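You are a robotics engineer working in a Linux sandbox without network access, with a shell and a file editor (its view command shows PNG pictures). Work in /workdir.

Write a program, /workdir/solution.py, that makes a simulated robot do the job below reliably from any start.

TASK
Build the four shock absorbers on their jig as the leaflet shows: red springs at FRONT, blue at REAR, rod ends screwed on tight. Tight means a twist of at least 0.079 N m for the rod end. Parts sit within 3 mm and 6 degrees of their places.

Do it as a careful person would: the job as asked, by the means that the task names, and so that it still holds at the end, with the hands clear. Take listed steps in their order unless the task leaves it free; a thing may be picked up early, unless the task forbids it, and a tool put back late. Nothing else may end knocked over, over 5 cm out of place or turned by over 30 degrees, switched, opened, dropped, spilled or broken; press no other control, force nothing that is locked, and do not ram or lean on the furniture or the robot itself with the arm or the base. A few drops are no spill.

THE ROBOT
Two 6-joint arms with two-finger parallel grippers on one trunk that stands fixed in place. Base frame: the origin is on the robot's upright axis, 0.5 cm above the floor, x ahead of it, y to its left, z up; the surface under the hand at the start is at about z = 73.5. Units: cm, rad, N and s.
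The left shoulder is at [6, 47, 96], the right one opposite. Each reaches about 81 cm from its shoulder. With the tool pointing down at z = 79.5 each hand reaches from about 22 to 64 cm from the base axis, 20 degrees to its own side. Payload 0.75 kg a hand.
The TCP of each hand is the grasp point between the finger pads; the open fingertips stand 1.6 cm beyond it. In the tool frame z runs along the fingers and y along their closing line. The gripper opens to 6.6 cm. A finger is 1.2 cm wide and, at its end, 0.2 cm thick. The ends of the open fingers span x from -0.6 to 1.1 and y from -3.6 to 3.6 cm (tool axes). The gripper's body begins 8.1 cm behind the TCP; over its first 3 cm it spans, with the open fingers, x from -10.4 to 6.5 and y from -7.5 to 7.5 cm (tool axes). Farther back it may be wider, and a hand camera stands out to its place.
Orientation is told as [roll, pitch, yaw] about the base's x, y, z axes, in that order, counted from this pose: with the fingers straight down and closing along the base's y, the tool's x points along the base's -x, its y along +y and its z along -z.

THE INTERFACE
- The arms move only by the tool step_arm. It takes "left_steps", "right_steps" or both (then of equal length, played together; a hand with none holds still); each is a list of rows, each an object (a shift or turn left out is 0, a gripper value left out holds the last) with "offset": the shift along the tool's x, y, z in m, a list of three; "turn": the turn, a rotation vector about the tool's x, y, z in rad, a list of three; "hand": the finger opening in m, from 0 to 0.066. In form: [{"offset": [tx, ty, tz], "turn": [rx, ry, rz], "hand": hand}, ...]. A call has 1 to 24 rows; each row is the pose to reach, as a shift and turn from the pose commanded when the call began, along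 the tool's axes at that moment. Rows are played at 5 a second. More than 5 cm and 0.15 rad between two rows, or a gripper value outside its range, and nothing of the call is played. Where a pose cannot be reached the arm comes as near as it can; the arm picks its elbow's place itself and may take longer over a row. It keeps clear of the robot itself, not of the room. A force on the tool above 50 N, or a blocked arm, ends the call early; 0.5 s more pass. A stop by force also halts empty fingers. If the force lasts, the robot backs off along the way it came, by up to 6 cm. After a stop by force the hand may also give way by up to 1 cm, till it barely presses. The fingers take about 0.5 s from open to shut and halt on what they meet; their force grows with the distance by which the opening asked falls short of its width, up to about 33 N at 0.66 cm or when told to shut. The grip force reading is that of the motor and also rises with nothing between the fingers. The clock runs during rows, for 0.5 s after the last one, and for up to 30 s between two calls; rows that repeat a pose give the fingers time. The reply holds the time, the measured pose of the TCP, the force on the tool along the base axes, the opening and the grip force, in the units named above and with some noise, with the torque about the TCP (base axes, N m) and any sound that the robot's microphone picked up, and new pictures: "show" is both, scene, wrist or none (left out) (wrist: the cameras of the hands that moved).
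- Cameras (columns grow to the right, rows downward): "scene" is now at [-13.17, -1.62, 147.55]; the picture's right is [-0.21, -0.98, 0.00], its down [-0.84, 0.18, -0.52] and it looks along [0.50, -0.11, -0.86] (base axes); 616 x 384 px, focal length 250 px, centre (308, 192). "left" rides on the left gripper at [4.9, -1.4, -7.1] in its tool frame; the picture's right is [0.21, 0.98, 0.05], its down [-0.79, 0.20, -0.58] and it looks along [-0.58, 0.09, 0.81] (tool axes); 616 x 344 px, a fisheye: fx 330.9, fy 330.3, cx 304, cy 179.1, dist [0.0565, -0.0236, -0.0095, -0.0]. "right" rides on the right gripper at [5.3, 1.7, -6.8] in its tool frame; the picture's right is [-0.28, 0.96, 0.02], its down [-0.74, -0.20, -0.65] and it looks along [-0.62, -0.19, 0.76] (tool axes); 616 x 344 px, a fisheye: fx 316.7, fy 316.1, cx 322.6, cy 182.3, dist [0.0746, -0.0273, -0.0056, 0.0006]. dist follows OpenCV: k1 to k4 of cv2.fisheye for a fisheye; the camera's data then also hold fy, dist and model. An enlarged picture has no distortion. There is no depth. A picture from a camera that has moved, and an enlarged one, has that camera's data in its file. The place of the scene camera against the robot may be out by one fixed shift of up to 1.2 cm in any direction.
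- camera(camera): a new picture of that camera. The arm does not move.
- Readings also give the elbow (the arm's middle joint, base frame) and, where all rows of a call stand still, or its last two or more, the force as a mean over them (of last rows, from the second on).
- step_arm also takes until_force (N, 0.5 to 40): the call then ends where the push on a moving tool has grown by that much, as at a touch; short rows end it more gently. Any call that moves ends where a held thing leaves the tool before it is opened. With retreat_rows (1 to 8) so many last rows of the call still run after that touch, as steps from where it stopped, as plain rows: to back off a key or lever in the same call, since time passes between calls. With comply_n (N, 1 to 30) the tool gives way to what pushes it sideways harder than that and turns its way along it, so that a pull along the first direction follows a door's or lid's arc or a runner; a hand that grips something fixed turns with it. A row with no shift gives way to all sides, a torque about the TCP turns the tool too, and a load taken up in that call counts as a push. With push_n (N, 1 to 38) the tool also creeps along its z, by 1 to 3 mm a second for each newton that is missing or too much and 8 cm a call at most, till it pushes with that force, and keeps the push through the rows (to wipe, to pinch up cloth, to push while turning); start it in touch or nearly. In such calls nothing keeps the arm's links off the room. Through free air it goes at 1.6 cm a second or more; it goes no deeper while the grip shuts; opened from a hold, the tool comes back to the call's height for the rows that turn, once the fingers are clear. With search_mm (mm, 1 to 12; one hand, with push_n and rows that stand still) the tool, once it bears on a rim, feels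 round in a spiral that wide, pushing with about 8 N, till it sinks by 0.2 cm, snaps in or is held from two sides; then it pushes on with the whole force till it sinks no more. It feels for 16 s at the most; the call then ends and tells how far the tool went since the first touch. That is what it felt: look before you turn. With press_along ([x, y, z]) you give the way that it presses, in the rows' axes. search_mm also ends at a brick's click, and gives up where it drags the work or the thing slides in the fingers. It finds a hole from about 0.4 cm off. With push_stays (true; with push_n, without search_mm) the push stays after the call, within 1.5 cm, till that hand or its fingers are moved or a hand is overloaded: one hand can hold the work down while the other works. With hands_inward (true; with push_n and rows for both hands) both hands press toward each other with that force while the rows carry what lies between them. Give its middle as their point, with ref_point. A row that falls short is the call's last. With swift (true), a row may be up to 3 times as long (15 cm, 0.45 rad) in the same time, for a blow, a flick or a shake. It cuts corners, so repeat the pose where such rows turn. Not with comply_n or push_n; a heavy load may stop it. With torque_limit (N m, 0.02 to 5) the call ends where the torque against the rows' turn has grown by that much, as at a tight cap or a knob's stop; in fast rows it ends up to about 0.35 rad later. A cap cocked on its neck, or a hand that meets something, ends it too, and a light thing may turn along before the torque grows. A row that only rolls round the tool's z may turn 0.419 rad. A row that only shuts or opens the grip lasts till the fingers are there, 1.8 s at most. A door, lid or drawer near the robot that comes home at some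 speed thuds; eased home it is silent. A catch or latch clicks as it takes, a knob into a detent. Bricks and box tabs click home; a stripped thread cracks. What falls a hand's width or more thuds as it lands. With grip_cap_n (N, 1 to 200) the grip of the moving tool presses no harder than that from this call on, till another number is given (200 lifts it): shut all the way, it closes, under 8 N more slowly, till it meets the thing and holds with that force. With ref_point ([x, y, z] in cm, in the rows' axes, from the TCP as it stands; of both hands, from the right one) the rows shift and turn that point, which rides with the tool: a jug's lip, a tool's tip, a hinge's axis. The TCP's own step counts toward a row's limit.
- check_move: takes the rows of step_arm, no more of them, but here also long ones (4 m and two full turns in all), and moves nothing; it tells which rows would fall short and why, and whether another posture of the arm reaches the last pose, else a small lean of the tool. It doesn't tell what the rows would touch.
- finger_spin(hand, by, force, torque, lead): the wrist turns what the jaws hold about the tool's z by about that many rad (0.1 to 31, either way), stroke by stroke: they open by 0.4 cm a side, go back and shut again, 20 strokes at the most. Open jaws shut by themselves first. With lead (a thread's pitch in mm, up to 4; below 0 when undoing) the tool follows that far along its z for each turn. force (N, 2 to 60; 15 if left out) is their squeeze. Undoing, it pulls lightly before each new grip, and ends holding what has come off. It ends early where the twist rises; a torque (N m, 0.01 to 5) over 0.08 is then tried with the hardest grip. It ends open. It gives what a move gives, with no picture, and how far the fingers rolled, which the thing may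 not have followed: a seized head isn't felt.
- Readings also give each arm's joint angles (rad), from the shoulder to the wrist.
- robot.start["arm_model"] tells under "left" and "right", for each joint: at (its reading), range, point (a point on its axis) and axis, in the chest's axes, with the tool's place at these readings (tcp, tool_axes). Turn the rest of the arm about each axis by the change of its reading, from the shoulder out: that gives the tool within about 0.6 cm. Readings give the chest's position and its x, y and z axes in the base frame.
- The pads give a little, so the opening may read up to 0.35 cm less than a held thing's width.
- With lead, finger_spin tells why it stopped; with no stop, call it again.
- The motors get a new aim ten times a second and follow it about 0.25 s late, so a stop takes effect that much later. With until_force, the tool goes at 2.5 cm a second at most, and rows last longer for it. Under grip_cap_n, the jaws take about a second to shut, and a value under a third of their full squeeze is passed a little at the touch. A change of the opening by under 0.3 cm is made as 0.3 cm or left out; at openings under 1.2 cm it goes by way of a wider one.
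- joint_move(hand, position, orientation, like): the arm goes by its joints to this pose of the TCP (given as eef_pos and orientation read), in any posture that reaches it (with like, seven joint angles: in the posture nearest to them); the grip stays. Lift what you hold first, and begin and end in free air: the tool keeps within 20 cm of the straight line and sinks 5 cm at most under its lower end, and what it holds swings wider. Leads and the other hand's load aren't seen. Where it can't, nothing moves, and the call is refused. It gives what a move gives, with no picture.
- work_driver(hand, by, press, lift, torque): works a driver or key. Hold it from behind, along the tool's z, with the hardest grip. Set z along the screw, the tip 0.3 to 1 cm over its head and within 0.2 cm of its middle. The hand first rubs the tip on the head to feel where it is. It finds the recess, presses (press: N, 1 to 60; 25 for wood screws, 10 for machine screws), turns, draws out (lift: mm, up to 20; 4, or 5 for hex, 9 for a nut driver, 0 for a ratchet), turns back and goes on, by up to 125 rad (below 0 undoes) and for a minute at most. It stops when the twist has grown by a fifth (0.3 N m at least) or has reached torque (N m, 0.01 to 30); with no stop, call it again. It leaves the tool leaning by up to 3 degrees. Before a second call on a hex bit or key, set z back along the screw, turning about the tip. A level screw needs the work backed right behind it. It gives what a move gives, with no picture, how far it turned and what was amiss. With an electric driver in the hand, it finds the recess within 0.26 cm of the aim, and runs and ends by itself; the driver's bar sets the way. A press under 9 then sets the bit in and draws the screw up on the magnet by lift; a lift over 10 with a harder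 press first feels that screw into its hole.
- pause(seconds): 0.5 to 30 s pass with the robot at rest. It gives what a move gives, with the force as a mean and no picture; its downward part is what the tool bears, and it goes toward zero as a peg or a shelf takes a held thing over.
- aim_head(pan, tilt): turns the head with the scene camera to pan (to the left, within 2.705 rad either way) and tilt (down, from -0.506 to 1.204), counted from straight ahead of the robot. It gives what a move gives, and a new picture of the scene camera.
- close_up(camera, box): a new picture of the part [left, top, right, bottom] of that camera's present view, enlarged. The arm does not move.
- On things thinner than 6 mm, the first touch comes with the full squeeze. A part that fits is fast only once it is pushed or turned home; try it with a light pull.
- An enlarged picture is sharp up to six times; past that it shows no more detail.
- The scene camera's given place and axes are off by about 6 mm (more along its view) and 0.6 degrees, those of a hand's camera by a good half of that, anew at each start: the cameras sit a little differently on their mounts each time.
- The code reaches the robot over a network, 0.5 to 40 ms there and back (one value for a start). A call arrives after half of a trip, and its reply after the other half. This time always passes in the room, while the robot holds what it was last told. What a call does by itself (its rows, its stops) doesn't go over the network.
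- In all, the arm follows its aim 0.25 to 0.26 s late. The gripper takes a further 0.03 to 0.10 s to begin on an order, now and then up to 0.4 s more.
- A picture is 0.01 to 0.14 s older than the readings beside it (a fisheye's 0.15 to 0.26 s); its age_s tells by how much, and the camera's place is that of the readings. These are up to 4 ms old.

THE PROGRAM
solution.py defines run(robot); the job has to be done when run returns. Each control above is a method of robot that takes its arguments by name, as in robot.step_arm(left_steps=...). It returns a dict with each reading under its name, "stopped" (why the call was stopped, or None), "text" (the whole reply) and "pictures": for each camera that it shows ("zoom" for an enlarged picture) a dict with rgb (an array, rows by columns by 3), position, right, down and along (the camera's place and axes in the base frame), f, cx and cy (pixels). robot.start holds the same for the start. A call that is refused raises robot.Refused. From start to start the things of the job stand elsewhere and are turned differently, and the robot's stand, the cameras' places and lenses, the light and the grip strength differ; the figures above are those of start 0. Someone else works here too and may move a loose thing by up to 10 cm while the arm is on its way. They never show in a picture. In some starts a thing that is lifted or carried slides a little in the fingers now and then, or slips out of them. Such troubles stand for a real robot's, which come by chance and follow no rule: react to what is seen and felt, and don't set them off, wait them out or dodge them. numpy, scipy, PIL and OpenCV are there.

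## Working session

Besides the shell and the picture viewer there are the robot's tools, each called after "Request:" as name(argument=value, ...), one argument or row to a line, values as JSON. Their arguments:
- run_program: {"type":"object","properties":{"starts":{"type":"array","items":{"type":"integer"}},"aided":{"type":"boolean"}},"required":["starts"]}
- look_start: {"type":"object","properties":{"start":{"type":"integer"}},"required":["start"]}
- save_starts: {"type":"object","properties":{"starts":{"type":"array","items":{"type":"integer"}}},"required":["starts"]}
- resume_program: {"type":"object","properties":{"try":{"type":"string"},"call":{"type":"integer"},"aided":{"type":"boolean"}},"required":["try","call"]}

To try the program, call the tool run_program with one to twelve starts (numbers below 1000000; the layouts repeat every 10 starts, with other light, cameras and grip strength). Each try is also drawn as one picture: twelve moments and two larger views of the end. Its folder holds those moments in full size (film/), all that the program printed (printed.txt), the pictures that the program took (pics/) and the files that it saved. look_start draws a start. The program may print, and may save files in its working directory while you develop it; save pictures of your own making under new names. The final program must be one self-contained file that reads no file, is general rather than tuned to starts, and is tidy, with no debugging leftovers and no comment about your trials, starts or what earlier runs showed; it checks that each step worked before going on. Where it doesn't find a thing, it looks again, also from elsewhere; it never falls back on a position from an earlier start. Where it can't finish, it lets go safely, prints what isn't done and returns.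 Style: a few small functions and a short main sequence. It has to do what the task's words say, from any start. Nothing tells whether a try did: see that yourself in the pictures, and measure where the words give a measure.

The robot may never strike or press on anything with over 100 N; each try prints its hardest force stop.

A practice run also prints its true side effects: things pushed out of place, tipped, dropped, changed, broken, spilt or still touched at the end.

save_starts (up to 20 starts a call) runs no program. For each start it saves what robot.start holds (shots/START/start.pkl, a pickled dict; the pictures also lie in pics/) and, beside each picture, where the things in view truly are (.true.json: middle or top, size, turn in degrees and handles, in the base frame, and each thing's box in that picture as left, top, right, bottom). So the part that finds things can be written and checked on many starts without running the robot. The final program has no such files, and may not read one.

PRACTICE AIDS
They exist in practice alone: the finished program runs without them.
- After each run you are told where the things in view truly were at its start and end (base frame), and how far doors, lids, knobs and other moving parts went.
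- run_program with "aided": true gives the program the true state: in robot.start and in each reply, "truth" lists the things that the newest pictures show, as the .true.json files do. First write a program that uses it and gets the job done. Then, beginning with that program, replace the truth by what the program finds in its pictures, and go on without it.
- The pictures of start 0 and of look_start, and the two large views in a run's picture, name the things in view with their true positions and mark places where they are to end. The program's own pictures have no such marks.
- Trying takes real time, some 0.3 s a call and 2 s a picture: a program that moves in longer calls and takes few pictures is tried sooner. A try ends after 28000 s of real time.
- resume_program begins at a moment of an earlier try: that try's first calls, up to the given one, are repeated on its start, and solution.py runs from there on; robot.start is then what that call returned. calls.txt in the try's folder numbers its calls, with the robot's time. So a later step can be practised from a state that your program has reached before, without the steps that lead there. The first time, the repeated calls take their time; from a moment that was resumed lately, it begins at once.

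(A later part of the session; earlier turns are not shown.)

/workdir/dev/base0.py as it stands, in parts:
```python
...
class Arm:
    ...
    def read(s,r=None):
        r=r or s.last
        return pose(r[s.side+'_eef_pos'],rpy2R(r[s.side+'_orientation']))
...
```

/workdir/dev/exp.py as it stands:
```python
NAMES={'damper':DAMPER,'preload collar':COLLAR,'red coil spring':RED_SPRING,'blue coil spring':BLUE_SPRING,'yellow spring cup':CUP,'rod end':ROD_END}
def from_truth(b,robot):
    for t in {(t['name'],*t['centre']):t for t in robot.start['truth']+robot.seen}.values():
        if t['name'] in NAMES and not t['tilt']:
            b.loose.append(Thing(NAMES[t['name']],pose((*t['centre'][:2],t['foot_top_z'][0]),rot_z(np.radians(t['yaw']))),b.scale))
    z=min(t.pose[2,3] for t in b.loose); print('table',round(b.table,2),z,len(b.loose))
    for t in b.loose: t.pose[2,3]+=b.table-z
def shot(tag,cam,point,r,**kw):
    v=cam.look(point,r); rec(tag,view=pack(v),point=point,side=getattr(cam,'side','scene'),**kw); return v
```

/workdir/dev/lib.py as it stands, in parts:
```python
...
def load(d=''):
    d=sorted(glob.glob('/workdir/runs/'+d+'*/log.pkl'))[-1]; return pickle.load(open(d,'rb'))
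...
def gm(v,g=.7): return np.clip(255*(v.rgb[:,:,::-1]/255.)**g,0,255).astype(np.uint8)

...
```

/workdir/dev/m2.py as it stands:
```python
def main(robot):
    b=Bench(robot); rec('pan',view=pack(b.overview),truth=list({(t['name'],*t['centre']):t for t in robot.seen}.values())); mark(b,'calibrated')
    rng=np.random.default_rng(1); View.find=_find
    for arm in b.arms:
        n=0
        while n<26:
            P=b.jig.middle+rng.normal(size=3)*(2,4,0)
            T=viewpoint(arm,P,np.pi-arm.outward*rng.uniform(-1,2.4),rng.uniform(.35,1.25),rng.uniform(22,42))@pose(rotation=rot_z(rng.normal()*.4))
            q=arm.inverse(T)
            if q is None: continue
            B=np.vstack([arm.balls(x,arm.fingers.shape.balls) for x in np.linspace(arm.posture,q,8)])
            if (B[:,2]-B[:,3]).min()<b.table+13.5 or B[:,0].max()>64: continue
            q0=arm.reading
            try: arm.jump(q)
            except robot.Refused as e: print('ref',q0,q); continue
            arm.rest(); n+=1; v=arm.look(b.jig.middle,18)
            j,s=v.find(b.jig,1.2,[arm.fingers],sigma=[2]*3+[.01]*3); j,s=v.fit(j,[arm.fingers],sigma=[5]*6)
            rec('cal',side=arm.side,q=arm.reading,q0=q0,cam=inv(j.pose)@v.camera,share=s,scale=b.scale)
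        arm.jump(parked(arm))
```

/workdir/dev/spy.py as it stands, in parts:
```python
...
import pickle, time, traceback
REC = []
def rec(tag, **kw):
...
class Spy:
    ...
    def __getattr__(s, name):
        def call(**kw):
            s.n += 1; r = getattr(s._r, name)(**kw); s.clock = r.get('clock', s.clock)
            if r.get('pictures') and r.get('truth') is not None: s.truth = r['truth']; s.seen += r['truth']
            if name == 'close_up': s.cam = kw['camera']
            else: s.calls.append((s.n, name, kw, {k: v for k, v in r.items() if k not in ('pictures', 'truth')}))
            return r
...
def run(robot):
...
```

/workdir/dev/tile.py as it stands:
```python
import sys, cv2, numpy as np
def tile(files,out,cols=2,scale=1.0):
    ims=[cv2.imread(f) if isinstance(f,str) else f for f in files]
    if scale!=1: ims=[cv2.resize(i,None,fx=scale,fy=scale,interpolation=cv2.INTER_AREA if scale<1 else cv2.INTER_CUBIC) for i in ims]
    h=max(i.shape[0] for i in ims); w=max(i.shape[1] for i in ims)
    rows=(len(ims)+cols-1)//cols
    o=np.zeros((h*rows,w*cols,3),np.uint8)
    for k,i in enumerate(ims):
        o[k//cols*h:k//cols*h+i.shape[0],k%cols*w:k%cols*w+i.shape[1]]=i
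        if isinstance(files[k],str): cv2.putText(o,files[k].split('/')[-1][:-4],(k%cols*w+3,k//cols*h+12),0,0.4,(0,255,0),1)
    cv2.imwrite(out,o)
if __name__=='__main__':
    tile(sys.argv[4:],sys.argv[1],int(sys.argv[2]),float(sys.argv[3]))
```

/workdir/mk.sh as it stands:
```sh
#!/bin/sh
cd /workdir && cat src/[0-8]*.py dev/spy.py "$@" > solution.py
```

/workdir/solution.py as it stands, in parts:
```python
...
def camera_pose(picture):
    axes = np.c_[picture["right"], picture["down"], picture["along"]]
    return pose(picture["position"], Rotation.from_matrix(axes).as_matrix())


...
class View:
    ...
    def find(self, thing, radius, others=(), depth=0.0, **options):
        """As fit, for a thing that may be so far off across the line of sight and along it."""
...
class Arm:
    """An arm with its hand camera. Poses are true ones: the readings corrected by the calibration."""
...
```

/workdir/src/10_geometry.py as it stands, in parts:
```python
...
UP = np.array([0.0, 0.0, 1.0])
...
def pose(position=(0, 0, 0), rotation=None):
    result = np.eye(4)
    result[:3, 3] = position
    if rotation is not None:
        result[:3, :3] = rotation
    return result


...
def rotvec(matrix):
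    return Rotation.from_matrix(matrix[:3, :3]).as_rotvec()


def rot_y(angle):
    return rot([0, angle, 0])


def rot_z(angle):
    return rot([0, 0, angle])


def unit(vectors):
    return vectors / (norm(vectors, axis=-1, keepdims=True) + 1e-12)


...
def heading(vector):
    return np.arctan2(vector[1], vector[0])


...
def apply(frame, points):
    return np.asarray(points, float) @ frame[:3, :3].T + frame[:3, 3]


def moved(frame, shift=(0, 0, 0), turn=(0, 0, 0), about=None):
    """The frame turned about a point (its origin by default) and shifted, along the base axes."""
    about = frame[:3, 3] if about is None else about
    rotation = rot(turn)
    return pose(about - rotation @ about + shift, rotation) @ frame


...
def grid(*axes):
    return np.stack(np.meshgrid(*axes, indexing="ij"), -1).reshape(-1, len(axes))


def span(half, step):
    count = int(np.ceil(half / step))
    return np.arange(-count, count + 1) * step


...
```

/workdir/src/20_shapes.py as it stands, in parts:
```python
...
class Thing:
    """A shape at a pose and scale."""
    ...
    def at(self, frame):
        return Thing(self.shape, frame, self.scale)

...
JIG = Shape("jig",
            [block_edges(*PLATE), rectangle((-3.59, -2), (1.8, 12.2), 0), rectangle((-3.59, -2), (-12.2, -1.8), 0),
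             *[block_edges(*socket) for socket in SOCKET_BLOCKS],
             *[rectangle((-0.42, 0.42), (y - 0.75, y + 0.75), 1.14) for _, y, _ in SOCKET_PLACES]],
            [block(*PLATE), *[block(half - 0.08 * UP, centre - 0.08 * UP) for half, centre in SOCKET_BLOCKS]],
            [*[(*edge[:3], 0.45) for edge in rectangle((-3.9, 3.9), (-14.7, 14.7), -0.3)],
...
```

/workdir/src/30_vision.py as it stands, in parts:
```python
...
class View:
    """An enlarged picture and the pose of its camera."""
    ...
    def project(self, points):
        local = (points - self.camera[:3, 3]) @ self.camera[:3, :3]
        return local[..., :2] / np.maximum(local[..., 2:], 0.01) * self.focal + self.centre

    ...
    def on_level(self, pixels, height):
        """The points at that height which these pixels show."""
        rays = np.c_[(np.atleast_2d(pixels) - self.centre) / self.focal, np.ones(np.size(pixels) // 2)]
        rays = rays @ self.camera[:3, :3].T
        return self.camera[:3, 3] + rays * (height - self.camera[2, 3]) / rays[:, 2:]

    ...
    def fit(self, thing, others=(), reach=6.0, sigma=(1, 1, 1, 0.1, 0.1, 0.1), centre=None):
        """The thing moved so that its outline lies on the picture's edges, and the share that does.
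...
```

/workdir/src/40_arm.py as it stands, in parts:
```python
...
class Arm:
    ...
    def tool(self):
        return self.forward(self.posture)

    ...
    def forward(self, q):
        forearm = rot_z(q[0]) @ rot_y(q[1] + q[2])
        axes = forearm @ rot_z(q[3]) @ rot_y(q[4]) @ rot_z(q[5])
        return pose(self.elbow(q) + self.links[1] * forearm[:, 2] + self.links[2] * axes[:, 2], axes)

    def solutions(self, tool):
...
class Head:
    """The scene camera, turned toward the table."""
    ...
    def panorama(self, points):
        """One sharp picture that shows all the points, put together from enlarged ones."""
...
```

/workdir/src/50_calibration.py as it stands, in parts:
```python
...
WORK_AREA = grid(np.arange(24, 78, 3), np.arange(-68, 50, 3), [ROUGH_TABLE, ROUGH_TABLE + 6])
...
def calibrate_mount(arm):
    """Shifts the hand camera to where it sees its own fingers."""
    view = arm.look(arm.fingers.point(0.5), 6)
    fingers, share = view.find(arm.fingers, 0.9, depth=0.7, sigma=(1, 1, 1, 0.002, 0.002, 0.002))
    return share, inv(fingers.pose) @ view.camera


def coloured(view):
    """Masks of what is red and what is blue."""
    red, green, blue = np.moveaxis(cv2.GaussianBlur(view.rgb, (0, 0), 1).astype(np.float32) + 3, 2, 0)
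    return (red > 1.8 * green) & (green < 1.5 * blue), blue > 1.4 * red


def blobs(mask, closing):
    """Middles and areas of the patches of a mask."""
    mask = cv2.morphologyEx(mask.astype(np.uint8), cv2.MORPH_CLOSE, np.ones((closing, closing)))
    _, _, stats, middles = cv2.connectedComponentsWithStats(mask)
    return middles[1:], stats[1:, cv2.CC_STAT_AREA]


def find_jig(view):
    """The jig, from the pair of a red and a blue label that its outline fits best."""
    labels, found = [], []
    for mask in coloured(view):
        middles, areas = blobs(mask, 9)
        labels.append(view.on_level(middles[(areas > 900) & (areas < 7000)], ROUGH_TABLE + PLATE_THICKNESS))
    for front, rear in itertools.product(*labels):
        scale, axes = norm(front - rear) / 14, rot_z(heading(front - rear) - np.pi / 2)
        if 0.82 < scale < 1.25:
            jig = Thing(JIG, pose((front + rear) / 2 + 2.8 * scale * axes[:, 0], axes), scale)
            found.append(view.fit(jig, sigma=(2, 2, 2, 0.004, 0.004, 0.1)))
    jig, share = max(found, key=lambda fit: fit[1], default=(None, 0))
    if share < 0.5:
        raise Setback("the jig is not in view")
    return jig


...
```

View /workdir/dev/a.png

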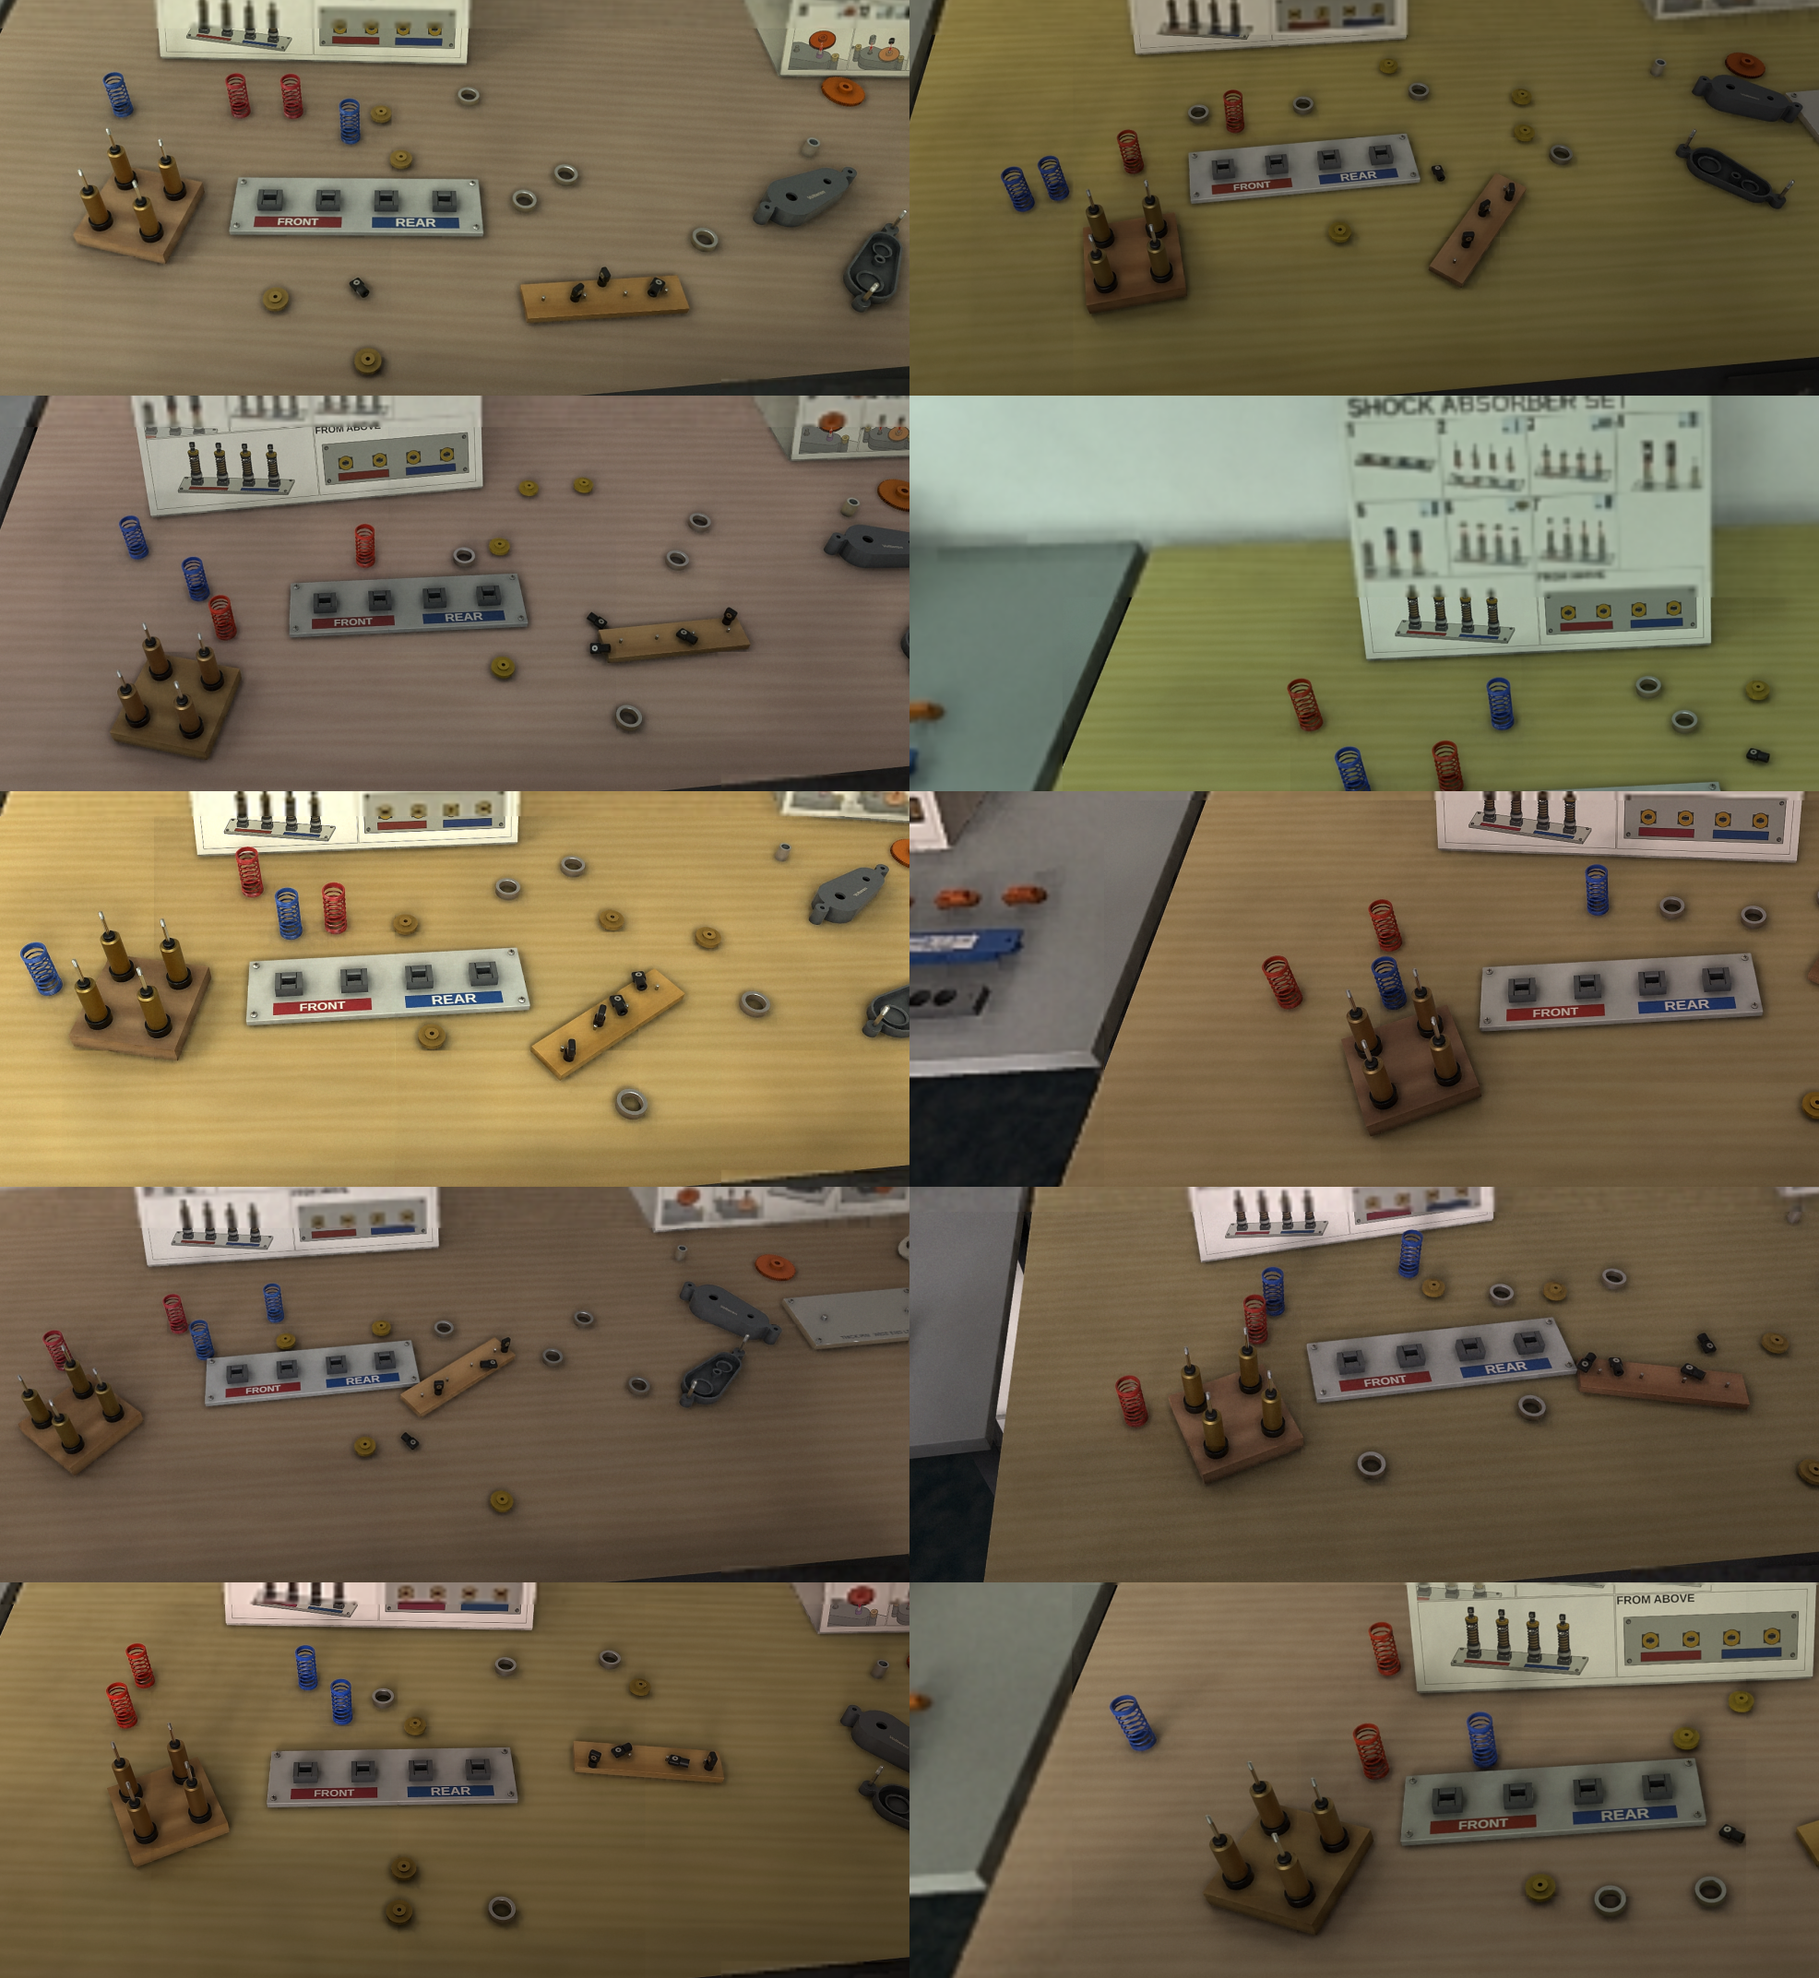

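```bash
cd /workdir/dev && cat >> lib.py <<'E'
def pan(s):
    p=pickle.load(open('/workdir/dev/pans.pkl','rb'))[s]; return View(dict(p,rgb=cv2.imread(f'/workdir/dev/pan{s}.png')[:,:,::-1].copy()),p['camera'].copy()),p['truth']
E
cat > v.py <<'E'
from lib import *
for s in range(10):
    v,T=pan(s); out=[]
    r,g,b=np.moveaxis(cv2.GaussianBlur(v.rgb,(0,0),1).astype(np.float32)+3,2,0)
    L=[]
    for m in ((r>1.6*g)&(r*b>1.3*g*g),b>1.3*r):
        mid,ar=blobs(m,9); L.append(v.on_level(mid[(ar>900)&(ar<7000)],74.58))
    F=[]
    for f,re in itertools.product(*L):
        sc,ax=norm(f-re)/14,rot_z(heading(f-re)-np.pi/2)
        if .82<sc<1.25: F.append(v.fit(Thing(JIG,pose((f+re)/2+2.8*sc*ax[:,0],ax),sc),sigma=(2,2,2,.004,.004,.1)))
    j,q=max(F,key=lambda f:f[1])
    col=lambda p:np.median([v.rgb[int(u[1]),int(u[0])] for u in v.project(apply(j.pose,grid([-3.2,-2.8,-2.4],p,[0])*j.scale))],axis=0)
    print(s,j.pose[:3,3].round(1),round(j.scale,3),round(np.degrees(heading(j.pose[:,0])),1),np.sort([f[1] for f in F])[::-1][:3].round(2),col([2.4,11.5]),col([-2.4,-11.5]),col([0,.5]))
E
python3 v.py
```

```text
0 [48.4 -2.7 75.4] 0.975 -5.8 [0.89 0.23 0.19] [102.5  46.5  44. ] [35.5 58.  88. ] [144. 149. 136.]
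1 [54.6 -7.6 74.8] 0.99 1.6 [0.86 0.21] [74.5 30.5 23. ] [27.5 38.5 65. ] [111.5 109.5 102. ]
2 [47.8 -8.7 74.9] 0.93 -2.3 [0.89 0.18 0.18] [72. 32. 30.] [27. 41. 64.] [105.5 107.5 102. ]
3 [47.7 -2.  75.2] 0.929 -1.5 [0.87 0.21] [76.5 32.5 27. ] [23. 42. 77.] [105.5 119.  111.5]
4 [50.5 -6.4 74.5] 1.088 -1.6 [0.88 0.24] [152.5  49.   49. ] [ 39.   76.5 128. ] [193.5 195.  174.5]
5 [49.9 -5.8 74.6] 0.987 -1.7 [0.86 0.19 0.19] [102.  29.  25.] [29. 46. 87.] [129.5 120.  113. ]
6 [53.1  3.4 74.2] 0.932 1.8 [0.85 0.25 0.18] [97.5 33.  34.5] [26. 49. 88.] [132.  129.  128.5]
7 [ 52.4 -24.5  74.4] 1.064 2.1 [0.82] [91.5 31.  31.5] [30.5 45.5 80.5] [121.  114.5 112. ]
8 [50.6 -7.2 74.4] 0.953 -4.4 [0.86 0.23] [84.  27.  29.5] [23.5 40.  64. ] [112.  103.5  97. ]
9 [48.4  0.9 75. ] 0.981 -0.5 [0.83] [73.5 29.  19.5] [25.5 37.  64.5] [97.5 98.5 87.5]
```

```bash
cd /workdir && sed -i 's/return (red > 1.8 \* green) \& (green < 1.5 \* blue), blue > 1.4 \* red/return (red > 1.6 * green) \& (red * blue > 1.3 * green ** 2), blue > 1.3 * red/' src/50_calibration.py && grep -n "1.6 \* green" src/50_calibration.py && ./mk.sh dev/exp.py dev/m2.py
```

```text
33:    return (red > 1.6 * green) & (red * blue > 1.3 * green ** 2), blue > 1.3 * red
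```

Request:
run_program(
  starts=[1,16],
  aided=true,
)

```text
start 1: the program ran to its end; ended at 7 s after 14 calls; force stops 0; side effects: none; picture: runs/019_start1/film.png
truly, at the start (base frame, cm): damper middle [36.8, 17.1, 80.7], turned -158.0 degrees; preload collar middle [64.7, 6.8, 75.3], turned 127.0 degrees; red coil spring middle [56.0, 15.3, 77.7], turned -48.0 degrees; yellow spring cup middle [63.9, -39.0, 75.4], turned 142.0 degrees; damper middle [43.0, 17.9, 80.7], turned -122.0 degrees; preload collar middle [66.4, -24.6, 75.3], turned 149.0 degrees; red coil spring middle [62.2, 1.8, 77.7], turned -42.0 degrees; yellow spring cup middle [56.8, -37.3, 75.4], turned -12.0 degrees; damper middle [37.6, 10.9, 80.7], turned -22.0 degrees; preload collar middle [52.6, -41.0, 75.3], turned -19.0 degrees; blue coil spring middle [50.9, 28.7, 77.7], turned -145.0 degrees; yellow spring cup middle [72.1, -21.2, 75.4], turned -157.0 degrees; damper middle [43.8, 11.7, 80.7], turned 143.0 degrees; preload collar middle [65.0, -7.9, 75.3], turned -88.0 degrees; blue coil spring middle [52.3, 24.6, 77.7], turned -109.0 degrees; yellow spring cup middle [42.5, -10.2, 75.4], turned -178.0 degrees
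truly, at the end (base frame, cm): damper middle [36.8, 17.1, 80.7], turned -158.0 degrees; red coil spring middle [56.0, 15.3, 77.7], turned -48.0 degrees; yellow spring cup middle [63.9, -39.0, 75.4], turned 142.0 degrees; damper middle [43.0, 17.9, 80.7], turned -122.0 degrees; preload collar middle [66.4, -24.6, 75.3], turned 149.0 degrees; red coil spring middle [62.2, 1.8, 77.7], turned -42.0 degrees; yellow spring cup middle [56.8, -37.3, 75.4], turned -12.0 degrees; damper middle [37.6, 10.9, 80.7], turned -22.0 degrees; preload collar middle [52.6, -41.0, 75.3], turned -19.0 degrees; blue coil spring middle [50.9, 28.7, 77.7], turned -145.0 degrees; damper middle [43.8, 11.7, 80.7], turned 143.0 degrees; blue coil spring middle [52.3, 24.6, 77.7], turned -109.0 degrees; yellow spring cup middle [42.5, -10.2, 75.4], turned -178.0 degrees; rod end middle [51.0, -24.2, 75.3], turned -86.0 degrees; rod end middle [39.0, -24.8, 77.0], turned -91.0 degrees; rod end middle [43.4, -28.0, 77.0], turned -61.0 degrees
Traceback (most recent call last):
  File "solution.py", line 919, in run
    try: main(SPY)
         ~~~~^^^^^
  File "solution.py", line 933, in main
    b=Bench(robot); rec('pan',view=pack(b.overview),truth=list({(t['name'],*t['centre']):t for t in robot.seen}.values())); mark(b,'calibrated')
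  File "solution.py", line 711, in __init__
    self.jig = calibrate(self.arms, self.head, find_jig(self.overview))
                                               ~~~~~~~~^^^^^^^^^^^^^^^
  File "solution.py", line 640, in find_jig
    raise Setback("the jig is not in view")
<run_path>.Setback: the jig is not in view

real time 7 cpu 1 sim 6

start 16: the simulator could not run this start; take another
```

```bash
cd /workdir/dev; ls ../runs | tail -5; cat >> lib.py <<'E'
import json
def pic(f):
    p=json.load(open(f[:-4]+'.json')); p['rgb']=cv2.imread(f)[:,:,::-1].copy(); return p
class Replay:
    def __init__(s,d): s.f=[f for f in sorted(glob.glob('/workdir/runs/'+d+'/pics/*.png')) if '/000_' not in f]
    def aim_head(s,**k): return {'pictures':{'scene':pic(s.f.pop(0))}}
    def close_up(s,**k): return {'pictures':{'zoom':pic(s.f.pop(0))}}
E
cat > v.py <<'E'
from lib import *
v=Head(Replay('019_start1')).panorama(WORK_AREA); print(v.noise)
L=[]
for m in coloured(v):
    mid,ar=blobs(m,9); print(np.c_[v.on_level(mid,74.58),ar][ar>300]); L.append(v.on_level(mid[(ar>900)&(ar<7000)],74.58))
for f,re in itertools.product(*L):
    sc,ax=norm(f-re)/14,rot_z(heading(f-re)-np.pi/2)
    if .82<sc<1.25: print(sc,v.fit(Thing(JIG,pose((f+re)/2+2.8*sc*ax[:,0],ax),sc),sigma=(2,2,2,.004,.004,.1))[1])
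u=v.project(np.array([54.6,-7.6,74.8])).astype(int); cv2.imwrite('a.png',cv2.resize(gm(v)[u[1]-130:u[1]+130,u[0]-330:u[0]+330],None,fx=2,fy=2))
E
python3 v.py; for i in 05 06 08 09 11 12 15; do python3 -c "
import json;d=json.load(open('../runs/019_start1/pics/0${i}_zoom.json'));print(d['position'],d['along'],d['f'],d['cx'],d['cy'],d['age_s'])"; done; cat ../runs/019_start1/pics/004_scene.json
```

```text
017_start5
018_start1
018_start6
019_start1
019_start16
0.8
[[  84.329  -11.495   74.58   772.   ]
 [  65.33     1.022   74.58  1917.   ]
 [  58.815   15.011   74.58  1788.   ]
 [  51.752   -0.772   74.58  1820.   ]]
[[   84.272   -20.248    74.58    791.   ]
 [   90.34     89.286    74.58   1487.   ]
 [   63.357    67.236    74.58  10033.   ]
 [   55.275    24.721    74.58   2503.   ]
 [   53.881    29.047    74.58   2672.   ]
 [   52.184   -17.118    74.58   1179.   ]
 [   52.034   -11.431    74.58    883.   ]
 [   40.578    62.99     74.58   5283.   ]
 [   41.798    50.89     74.58   2596.   ]
 [   43.005    67.76     74.58   1322.   ]
 [   35.69     59.186    74.58   8186.   ]
 [   37.542    52.931    74.58   1667.   ]
 [   31.91     48.294    74.58   1443.   ]
 [   33.291    54.611    74.58    540.   ]
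 [   31.302    55.434    74.58    778.   ]
 [   27.466    58.115    74.58    932.   ]
 [   26.005    46.244    74.58    908.   ]
 [   25.644    53.054    74.58   1696.   ]
 [   23.454    56.33     74.58    606.   ]
 [   22.829    53.078    74.58    591.   ]
 [   22.903    58.6      74.58    370.   ]]
1.0627238640960293 0.2184264474079049
1.1680133923860119 0.36618397303397937
[-11.74, -0.9, 149.06] [0.6574, -0.0664, -0.7507] 1417.3 1232.0 384.0 0.044
[-11.74, -0.9, 149.06] [0.6573, -0.0664, -0.7507] 1417.3 1232.0 0.0 0.017
[-11.74, -0.9, 149.06] [0.6573, -0.0664, -0.7507] 1416.9 616.0 383.9 0.031
[-11.74, -0.9, 149.06] [0.6573, -0.0664, -0.7507] 1416.9 616.0 0.1 0.037
[-11.74, -0.9, 149.06] [0.6573, -0.0664, -0.7507] 1416.9 -0.0 383.9 0.017
[-11.74, -0.9, 149.06] [0.6573, -0.0664, -0.7507] 1416.9 -0.0 0.1 0.024
[-11.74, -0.9, 149.06] [0.6573, -0.0664, -0.7507] 1417.3 -616.0 0.0 0.034
{"position": [-11.74, -0.9, 149.06], "right": [-0.1004, -0.9949, 0.0], "down": [-0.7468, 0.0754, -0.6607], "along": [0.6574, -0.0664, -0.7506], "f": 236.2, "cx": 308.0, "cy": 192.0, "age_s": 0.017}
```

View /workdir/dev/a.png

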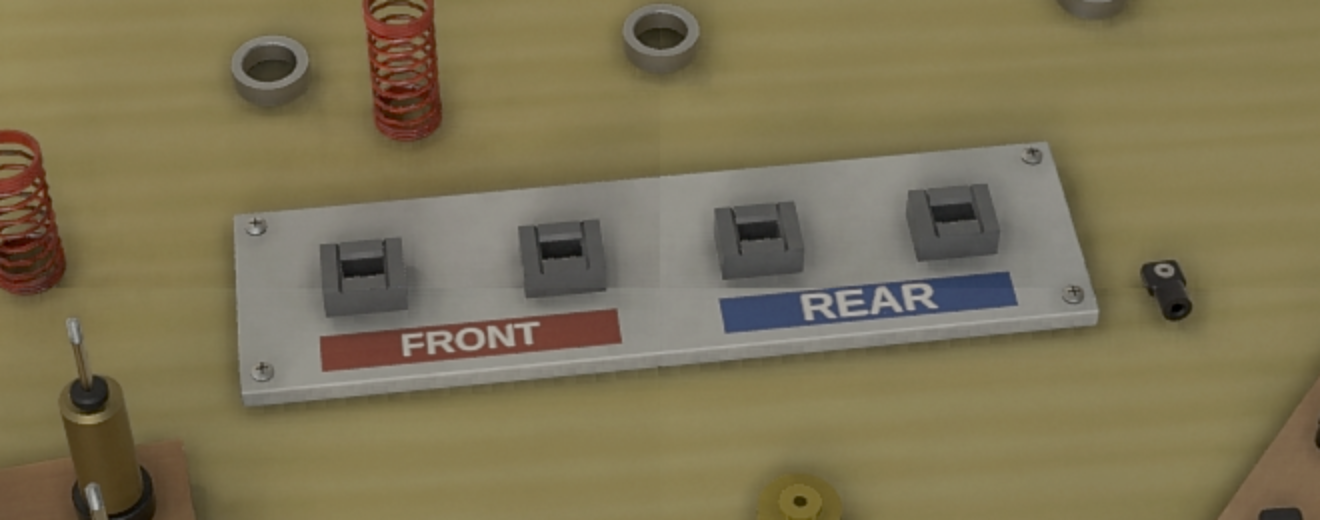

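```bash
cd /workdir && ls -la --time-style=full-iso runs/018_start6 runs/019_start16; ls -la --time-style=full-iso runs/018_start6/pics | tail -3; ls -la --time-style=full-iso runs/019_start16/pics | tail -3
```

```text
runs/018_start6:
total 76
drwxr-xr-x  4 agent agent  4096 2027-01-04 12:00:52.163422660 +0000 .
drwxr-xr-x 32 agent agent  4096 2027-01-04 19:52:48.808448959 +0000 ..
drwxr-xr-x  2 agent agent 12288 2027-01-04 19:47:32.152603653 +0000 .link
drwxr-xr-x  2 agent agent  4096 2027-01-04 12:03:22.846397367 +0000 pics
-rw-r--r--  1 agent agent    69 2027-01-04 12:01:38.539424616 +0000 printed.txt
-rw-r--r--  1 agent agent 45636 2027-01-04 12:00:51.870373281 +0000 solution.py

runs/019_start16:
total 76
drwxr-xr-x  4 agent agent  4096 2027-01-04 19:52:49.138292885 +0000 .
drwxr-xr-x 32 agent agent  4096 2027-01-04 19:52:48.808448959 +0000 ..
drwxr-xr-x  2 agent agent 12288 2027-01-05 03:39:30.067415819 +0000 .link
drwxr-xr-x  2 agent agent  4096 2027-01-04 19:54:41.455860254 +0000 pics
-rw-r--r--  1 agent agent    69 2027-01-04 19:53:42.647490251 +0000 printed.txt
-rw-r--r--  1 agent agent 45647 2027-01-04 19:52:48.815510067 +0000 solution.py
-rw-r--r-- 1 agent agent 481892 1970-01-01 00:00:00.000000000 +0000 226_zoom.png
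-rw-r--r-- 1 agent agent    195 1970-01-01 00:00:00.000000000 +0000 230_zoom.json
-rw-r--r-- 1 agent agent 465140 1970-01-01 00:00:00.000000000 +0000 230_zoom.png
-rw-r--r-- 1 agent agent 562402 1970-01-01 00:00:00.000000000 +0000 157_zoom.png
-rw-r--r-- 1 agent agent    195 1970-01-01 00:00:00.000000000 +0000 161_zoom.json
-rw-r--r-- 1 agent agent 481539 1970-01-01 00:00:00.000000000 +0000 161_zoom.png
```

```bash
cd /workdir && python3 - <<'E'
p='dev/spy.py'; s=open(p).read()
s=s.replace("s.n += 1; r = getattr(s._r, name)(**kw);","s.n += 1; s.last = time.time(); r = getattr(s._r, name)(**kw);")
s=s.replace('''    try: main(SPY)
    except Exception: print(traceback.format_exc()[-900:])''','''    SPY.last = t0
    import threading, _thread, os
    def dog():
        stop = threading.Event()
        while time.time() - SPY.last < IDLE and time.time() - t0 < LIMIT: stop.wait(2)
        _thread.interrupt_main(); stop.wait(20); os._exit(1)
    threading.Thread(target=dog, daemon=True).start()
    try: main(SPY)
    except BaseException: print(traceback.format_exc()[-700:])''')
s=s.replace("REC = []","REC = []; LIMIT = 600; IDLE = 90")
open(p,'w').write(s)
p='src/50_calibration.py'; s=open(p).read()
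s=s.replace("blobs(mask, 9)","blobs(mask, 21)").replace("found.append(view.fit(jig, sigma=(2, 2, 2, 0.004, 0.004, 0.1)))","found.append(view.find(jig, 1.5, depth=3, sigma=(3, 3, 3, 0.004, 0.004, 0.1)))")
open(p,'w').write(s)
E
cat > /tmp/w.py <<'E'
IDLE=3
def main(robot):
    while True: np.zeros(3)
E
./mk.sh /tmp/w.py; cd /tmp && timeout 40 python3 -c "
exec(open('/workdir/solution.py').read())
class R: start={}; Refused=Exception
run(R())" | tail -3
cd /workdir/dev && cat > cal9.py <<'E'
from lib import *
out={}
for d,s in (('018_start6',6),('019_start16',16)):
    class Rb: start=pickle.load(open(f'../shots/{s}/start.pkl','rb'))
    rp=Replay(d); v=Head(rp).panorama(WORK_AREA); jig=find_jig(v); arms=[Arm(Rb,x) for x in ('left','right')]; M0=[a.mount.copy() for a in arms]; best=[0,0]
    for f in rp.f:
        p=pic(f); cam=camera_pose(p); n=int(f.split('/')[-1][:3]); out.setdefault(d,[]).append((n,cam,p['f']))
    print(d,jig.pose[:3,3],jig.scale,[(n,round(f)) for n,c,f in out[d]])
E
timeout 200 python3 cal9.py
```

```text
KeyboardInterrupt

real time 4 cpu 5 sim 0
018_start6 [52.837  3.384 74.495] 0.9274901569392886 [(15, 444), (18, 444), (19, 567), (23, 437), (24, 600), (28, 478), (31, 462), (35, 514), (38, 429), (41, 480), (44, 480), (45, 596), (49, 477), (50, 630), (53, 507), (57, 540), (60, 472), (64, 630), (69, 529), (72, 652), (76, 530), (79, 480), (83, 336), (86, 626), (90, 399), (93, 549), (97, 585), (100, 410), (104, 632), (107, 599), (110, 444), (114, 605), (117, 486), (121, 505), (124, 448), (128, 579), (131, 634), (135, 577), (138, 539), (142, 604), (145, 594), (149, 422), (152, 553), (155, 453), (160, 630), (164, 530), (167, 615), (170, 663), (174, 636), (177, 574), (180, 650), (184, 602), (187, 476), (190, 658), (194, 591), (197, 489), (200, 589), (203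, 475), (207, 597), (210, 398), (213, 676), (217, 519), (220, 579), (223, 549), (226, 610), (230, 486)]
019_start16 [54.038  3.396 74.424] 0.9242981407016077 [(16, 446), (19, 446), (20, 578), (24, 444), (25, 606), (28, 489), (32, 474), (36, 519), (39, 444), (42, 469), (45, 469), (46, 594), (50, 465), (51, 624), (54, 507), (58, 539), (61, 462), (65, 623), (70, 538), (73, 656), (77, 378), (80, 540), (84, 492), (87, 355), (91, 631), (94, 425), (98, 556), (101, 590), (105, 445), (108, 636), (112, 603), (115, 458), (119, 610), (122, 499), (126, 514), (129, 439), (133, 584), (136, 640), (140, 535), (143, 585), (146, 617), (150, 611), (153, 599), (157, 419), (161, 446)]
```

```bash
cd /workdir/dev && cat > cal9.py <<'E'
from lib import *
out={}
for d,s,fing,right in (('018_start6',6,(15,18,23,41,44,49),lambda n:41<=n<=64 or n>=160),('019_start16',16,(16,19,24,42,45,50),lambda n:42<=n<=65)):
    class Rb: start=pickle.load(open(f'../shots/{s}/start.pkl','rb'))
    rp=Replay(d); v=Head(rp).panorama(WORK_AREA); jig=find_jig(v); arms=[Arm(Rb,x) for x in ('left','right')]; M0=[a.mount.copy() for a in arms]; best=[0,0]; D=[[],[]]
    for f in rp.f:
        p=pic(f); n=int(f.split('/')[-1][:3]); i=int(right(n)); a=arms[i]; q0=a.reading
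        a.reading=min(a.solutions(camera_pose(p)@inv(M0[i])),key=lambda q:abs(q[3])); view=View(p,a.tool@a.mount)
        if n in fing:
            a.look=lambda *k: view; sh,m=calibrate_mount(a)
            if sh>best[i]: best[i]=sh; a.mount=m
            continue
        rolls=np.outer(span(0.1,0.05),unit(jig.middle-view.camera[:3,3]))
        seen,sh=max((view.find(jig.at(moved(jig.pose,turn=r)),8,[a.fingers],3,sigma=[5]*6) for r in rolls),key=lambda f:f[1]); seen,sh=view.fit(seen,[a.fingers],sigma=[5]*6)
        D[i].append(dict(q=a.reading,q0=q0,cam=inv(seen.pose)@view.camera,share=sh))
    for a in arms: a.robot=a.look=a.reply=None; a.lens=None
    print(best,[np.array([x['share'] for x in e]).round(2) for e in D])
    out[s]=([vars(a) for a in arms],D,jig.pose,jig.scale)
pickle.dump(out,open('cal9.pkl','wb'))
E
timeout 400 python3 cal9.py
cat > cal10.py <<'E'
from lib import *
O=pickle.load(open('cal9.pkl','rb'))
def loads(a,q):
    T=a.forward(q); hand=T[:3,2]; fa=rot_z(q[0])@rot_y(q[1]+q[2]); w=np.cross(UP,hand); h=hand@rot_z(q[0])[:,0]
    return np.array([0,np.sin(q[1])+.6*np.sin(q[1]+q[2])+.15*h,.6*np.sin(q[1]+q[2])+.15*h,w@fa[:,2],w@fa@rot_z(q[3])[:,1],np.cross(UP,T[:3,0])@hand])
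G={'off':range(1,6),'mrot':range(6,9),'jig':range(9,14),'tool':range(14,17),'flex':range(18,23),'play':range(24,29),'dir':range(29,35),'links':range(35,37),'gain':range(37,43)}
for s,i in ((6,0),(6,1),(16,0)):
  A,D,J,sc=O[s]; a=Arm.__new__(Arm); vars(a).update(A[i]); L0=list(a.links); d=[x for x in D[i] if x['share']>.7]
  for x in d: x['l']=loads(a,x['q'])
  for extra in ([],['tool'],['flex'],['play'],['dir'],['links'],['gain'],['flex','play'],['flex','dir']):
    keys=['off','mrot','jig']+extra; idx=[i for k in keys for i in G[k]]
    def res(y):
        x=np.zeros(43); x[idx]=y; out=[]; a.links=[L0[0]+x[35],L0[1]+x[36],L0[2]]; Jx=pose(J[:3,3]+x[9:12],rot_z(heading(J[:,0])+x[12]))
        for o in d:
            cam=Jx@pose(o['cam'][:3,3]*(1+x[13]),o['cam'][:3,:3]); T=a.forward(o['q']*(1+x[37:43])+x[:6]+x[17:23]*o['l']+x[23:29]*np.tanh(o['l']/.05)+x[29:35]*np.sign(o['q']-o['q0']))@pose(x[14:17])
            m=inv(T)@cam@inv(moved(a.mount,turn=x[6:9],about=UP)); out+=[(apply(m,15*UP)-15*UP)/.05,rotvec(m)/.002]
        return np.concatenate(out+[x[17:35]/.05])
    r=least_squares(res,np.zeros(len(idx)),loss='soft_l1'); x=np.zeros(43); x[idx]=r.x; e=res(r.x)[:-18].reshape(-1,6)
    print(s,a.side,len(d),round(r.cost),'mm',(e[:,:3].std()*.5).round(2),'sc',(sc*(1+x[13])).round(3),*[(k,(x[list(G[k])]*(1 if k in('tool','links') else 57.3)).round(2).tolist()) for k in (extra or keys[:2])])
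E
timeout 400 python3 cal10.py
```

```text
[np.float64(0.8110520873170496), np.float64(0.8981405264712795)] [array([0.77, 0.87, 0.79, 0.84, 0.78, 0.8 , 0.83, 0.82, 0.69, 0.8 , 0.84, 0.8 , 0.49, 0.79, 0.78, 0.39, 0.84, 0.83, 0.68, 0.81, 0.81, 0.74, 0.83, 0.83, 0.73, 0.85, 0.71, 0.83, 0.72, 0.79, 0.77, 0.76]), array([0.79, 0.83, 0.83, 0.76, 0.83, 0.83, 0.72, 0.86, 0.83, 0.76, 0.78, 0.82, 0.83, 0.82, 0.83, 0.79, 0.71, 0.68, 0.75, 0.76, 0.83, 0.85, 0.74, 0.81, 0.76, 0.67, 0.82, 0.91])]Traceback (most recent call last):
  File "/workdir/dev/cal9.py", line 8, in <module>
    a.reading=min(a.solutions(camera_pose(p)@inv(M0[i])),key=lambda q:abs(q[3])); view=View(p,a.tool@a.mount)
              ~~~^^^^^^^^^^^^^^^^^^^^^^^^^^^^^^^^^^^^^^^^^^^^^^^^^^^^^^^^^^^^^^^
ValueError: min() iterable argument is empty
Traceback (most recent call last):
  File "/workdir/dev/cal10.py", line 2, in <module>
    O=pickle.load(open('cal9.pkl','rb'))
                  ~~~~^^^^^^^^^^^^^^^^^
FileNotFoundError: [Errno 2] No such file or directory: 'cal9.pkl'
```

```bash
cd /workdir/dev && sed -i 's/^        a.reading=min(a.solutions/        if not a.solutions(camera_pose(p)@inv(M0[i])): continue\n        a.reading=min(a.solutions/; s/lambda n:42<=n<=65/lambda n:42<=n<=65 or n>160/' cal9.py && time timeout 400 python3 cal9.py | tail -1 && time timeout 200 python3 cal10.py
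```

```text
[np.float64(0.8105591753646326), np.float64(0.900650878418927)] [array([0.82, 0.73, 0.74, 0.86, 0.74, 0.65, 0.81, 0.79, 0.79, 0.65, 0.83, 0.85, 0.79, 0.39, 0.8 , 0.72, 0.71, 0.82, 0.8 , 0.64, 0.82, 0.68, 0.76, 0.75, 0.81, 0.76, 0.8 , 0.84, 0.7 , 0.78, 0.68, 0.74]), array([0.87, 0.89, 0.85, 0.83, 0.64, 0.87, 0.9 ])]
real	1m15.322s
user	1m13.394s
sys	0m2.037s

real	3m20.008s
user	3m19.408s
sys	0m0.074s
```

```bash
cd /workdir/dev && sed -i "s/r=least_squares(res,np.zeros(len(idx)),loss='soft_l1')/r=least_squares(res,least_squares(res,np.zeros(len(idx)),x_scale='jac',method='lm',max_nfev=4*len(idx)+4).x,loss='soft_l1',x_scale='jac',max_nfev=8)/" cal10.py && time OMP_NUM_THREADS=1 timeout 90 python3 -u cal10.py
```

```text
6 left 28 122 mm 0.92 sc 0.943 ('off', [-0.44, 0.26, -0.72, -1.28, 8.52]) ('mrot', [-0.1, 0.22, -10.95])
6 left 28 114 mm 0.95 sc 0.936 ('tool', [-0.05, -0.09, 0.41])
6 left 28 116 mm 0.93 sc 0.942 ('flex', [0.06, 2.7, 0.18, -0.31, 0.02])
6 left 28 122 mm 0.91 sc 0.943 ('play', [0.0, -0.0, 0.04, 0.02, 0.0])
6 left 28 121 mm 0.94 sc 0.943 ('dir', [0.01, 0.03, 0.03, 0.0, 0.04, 0.01])
6 left 28 118 mm 0.96 sc 0.925 ('links', [-0.54, -0.63])
6 left 28 118 mm 0.91 sc 0.942 ('gain', [0.14, -0.07, -0.23, 0.02, -0.04, 0.04])
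6 left 28 115 mm 0.93 sc 0.942 ('flex', [0.05, 2.68, 0.17, -0.43, -0.09]) ('play', [0.0, 0.0, 0.01, 0.04, 0.02])
6 left 28 115 mm 0.93 sc 0.943 ('flex', [0.05, 2.98, 0.24, -0.24, 0.02]) ('dir', [0.01, 0.03, 0.06, 0.01, 0.05, 0.01])
6 right 26 47 mm 0.47 sc 0.939 ('off', [-0.12, 0.45, 0.15, -0.42, -2.5]) ('mrot', [0.31, -0.02, 4.97])
6 right 26 44 mm 0.43 sc 0.938 ('tool', [0.05, 0.09, 0.17])
6 right 26 46 mm 0.49 sc 0.939 ('flex', [0.01, 0.39, 0.17, -0.03, -0.14])
6 right 26 47 mm 0.48 sc 0.939 ('play', [0.0, 0.0, 0.02, -0.04, -0.02])
6 right 26 46 mm 0.48 sc 0.938 ('dir', [-0.03, 0.01, 0.01, -0.04, 0.03, -0.06])
6 right 26 44 mm 0.42 sc 0.927 ('links', [-0.41, -0.31])
6 right 26 44 mm 0.47 sc 0.936 ('gain', [-0.06, -0.16, -0.24, -0.12, -0.09, -0.03])
6 right 26 46 mm 0.49 sc 0.939 ('flex', [0.02, 0.45, 0.19, -0.01, -0.13]) ('play', [0.0, -0.0, -0.01, -0.04, -0.0])
6 right 26 45 mm 0.49 sc 0.938 ('flex', [-0.03, 0.43, 0.19, -0.01, -0.12]) ('dir', [-0.02, 0.01, 0.01, -0.01, 0.03, -0.03])
16 left 26 90 mm 0.7 sc 0.94 ('off', [-0.28, 0.22, -0.65, -1.21, -8.84]) ('mrot', [-0.04, 0.11, 6.28])
16 left 26 89 mm 0.69 sc 0.938 ('tool', [-0.02, 0.01, 0.15])
16 left 26 86 mm 0.74 sc 0.939 ('flex', [0.09, 0.37, 0.28, -0.34, -0.14])
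16 left 26 89 mm 0.71 sc 0.94 ('play', [-0.0, 0.0, 0.04, -0.02, -0.01])
16 left 26 89 mm 0.71 sc 0.939 ('dir', [0.0, -0.01, -0.02, -0.01, 0.0, -0.01])
16 left 26 89 mm 0.7 sc 0.936 ('links', [-0.16, -0.09])
16 left 26 85 mm 0.69 sc 0.942 ('gain', [0.32, 0.19, 0.05, -0.08, 0.14, 0.06])
16 left 26 85 mm 0.74 sc 0.939 ('flex', [0.08, 0.3, 0.27, -0.43, -0.62]) ('play', [-0.0, -0.0, 0.0, 0.05, 0.08])
16 left 26 86 mm 0.73 sc 0.939 ('flex', [0.09, 0.31, 0.25, -0.4, -0.14]) ('dir', [0.0, -0.01, -0.03, 0.0, -0.03, -0.01])
real	0m39.557s
user	0m39.481s
sys	0m0.036s
```

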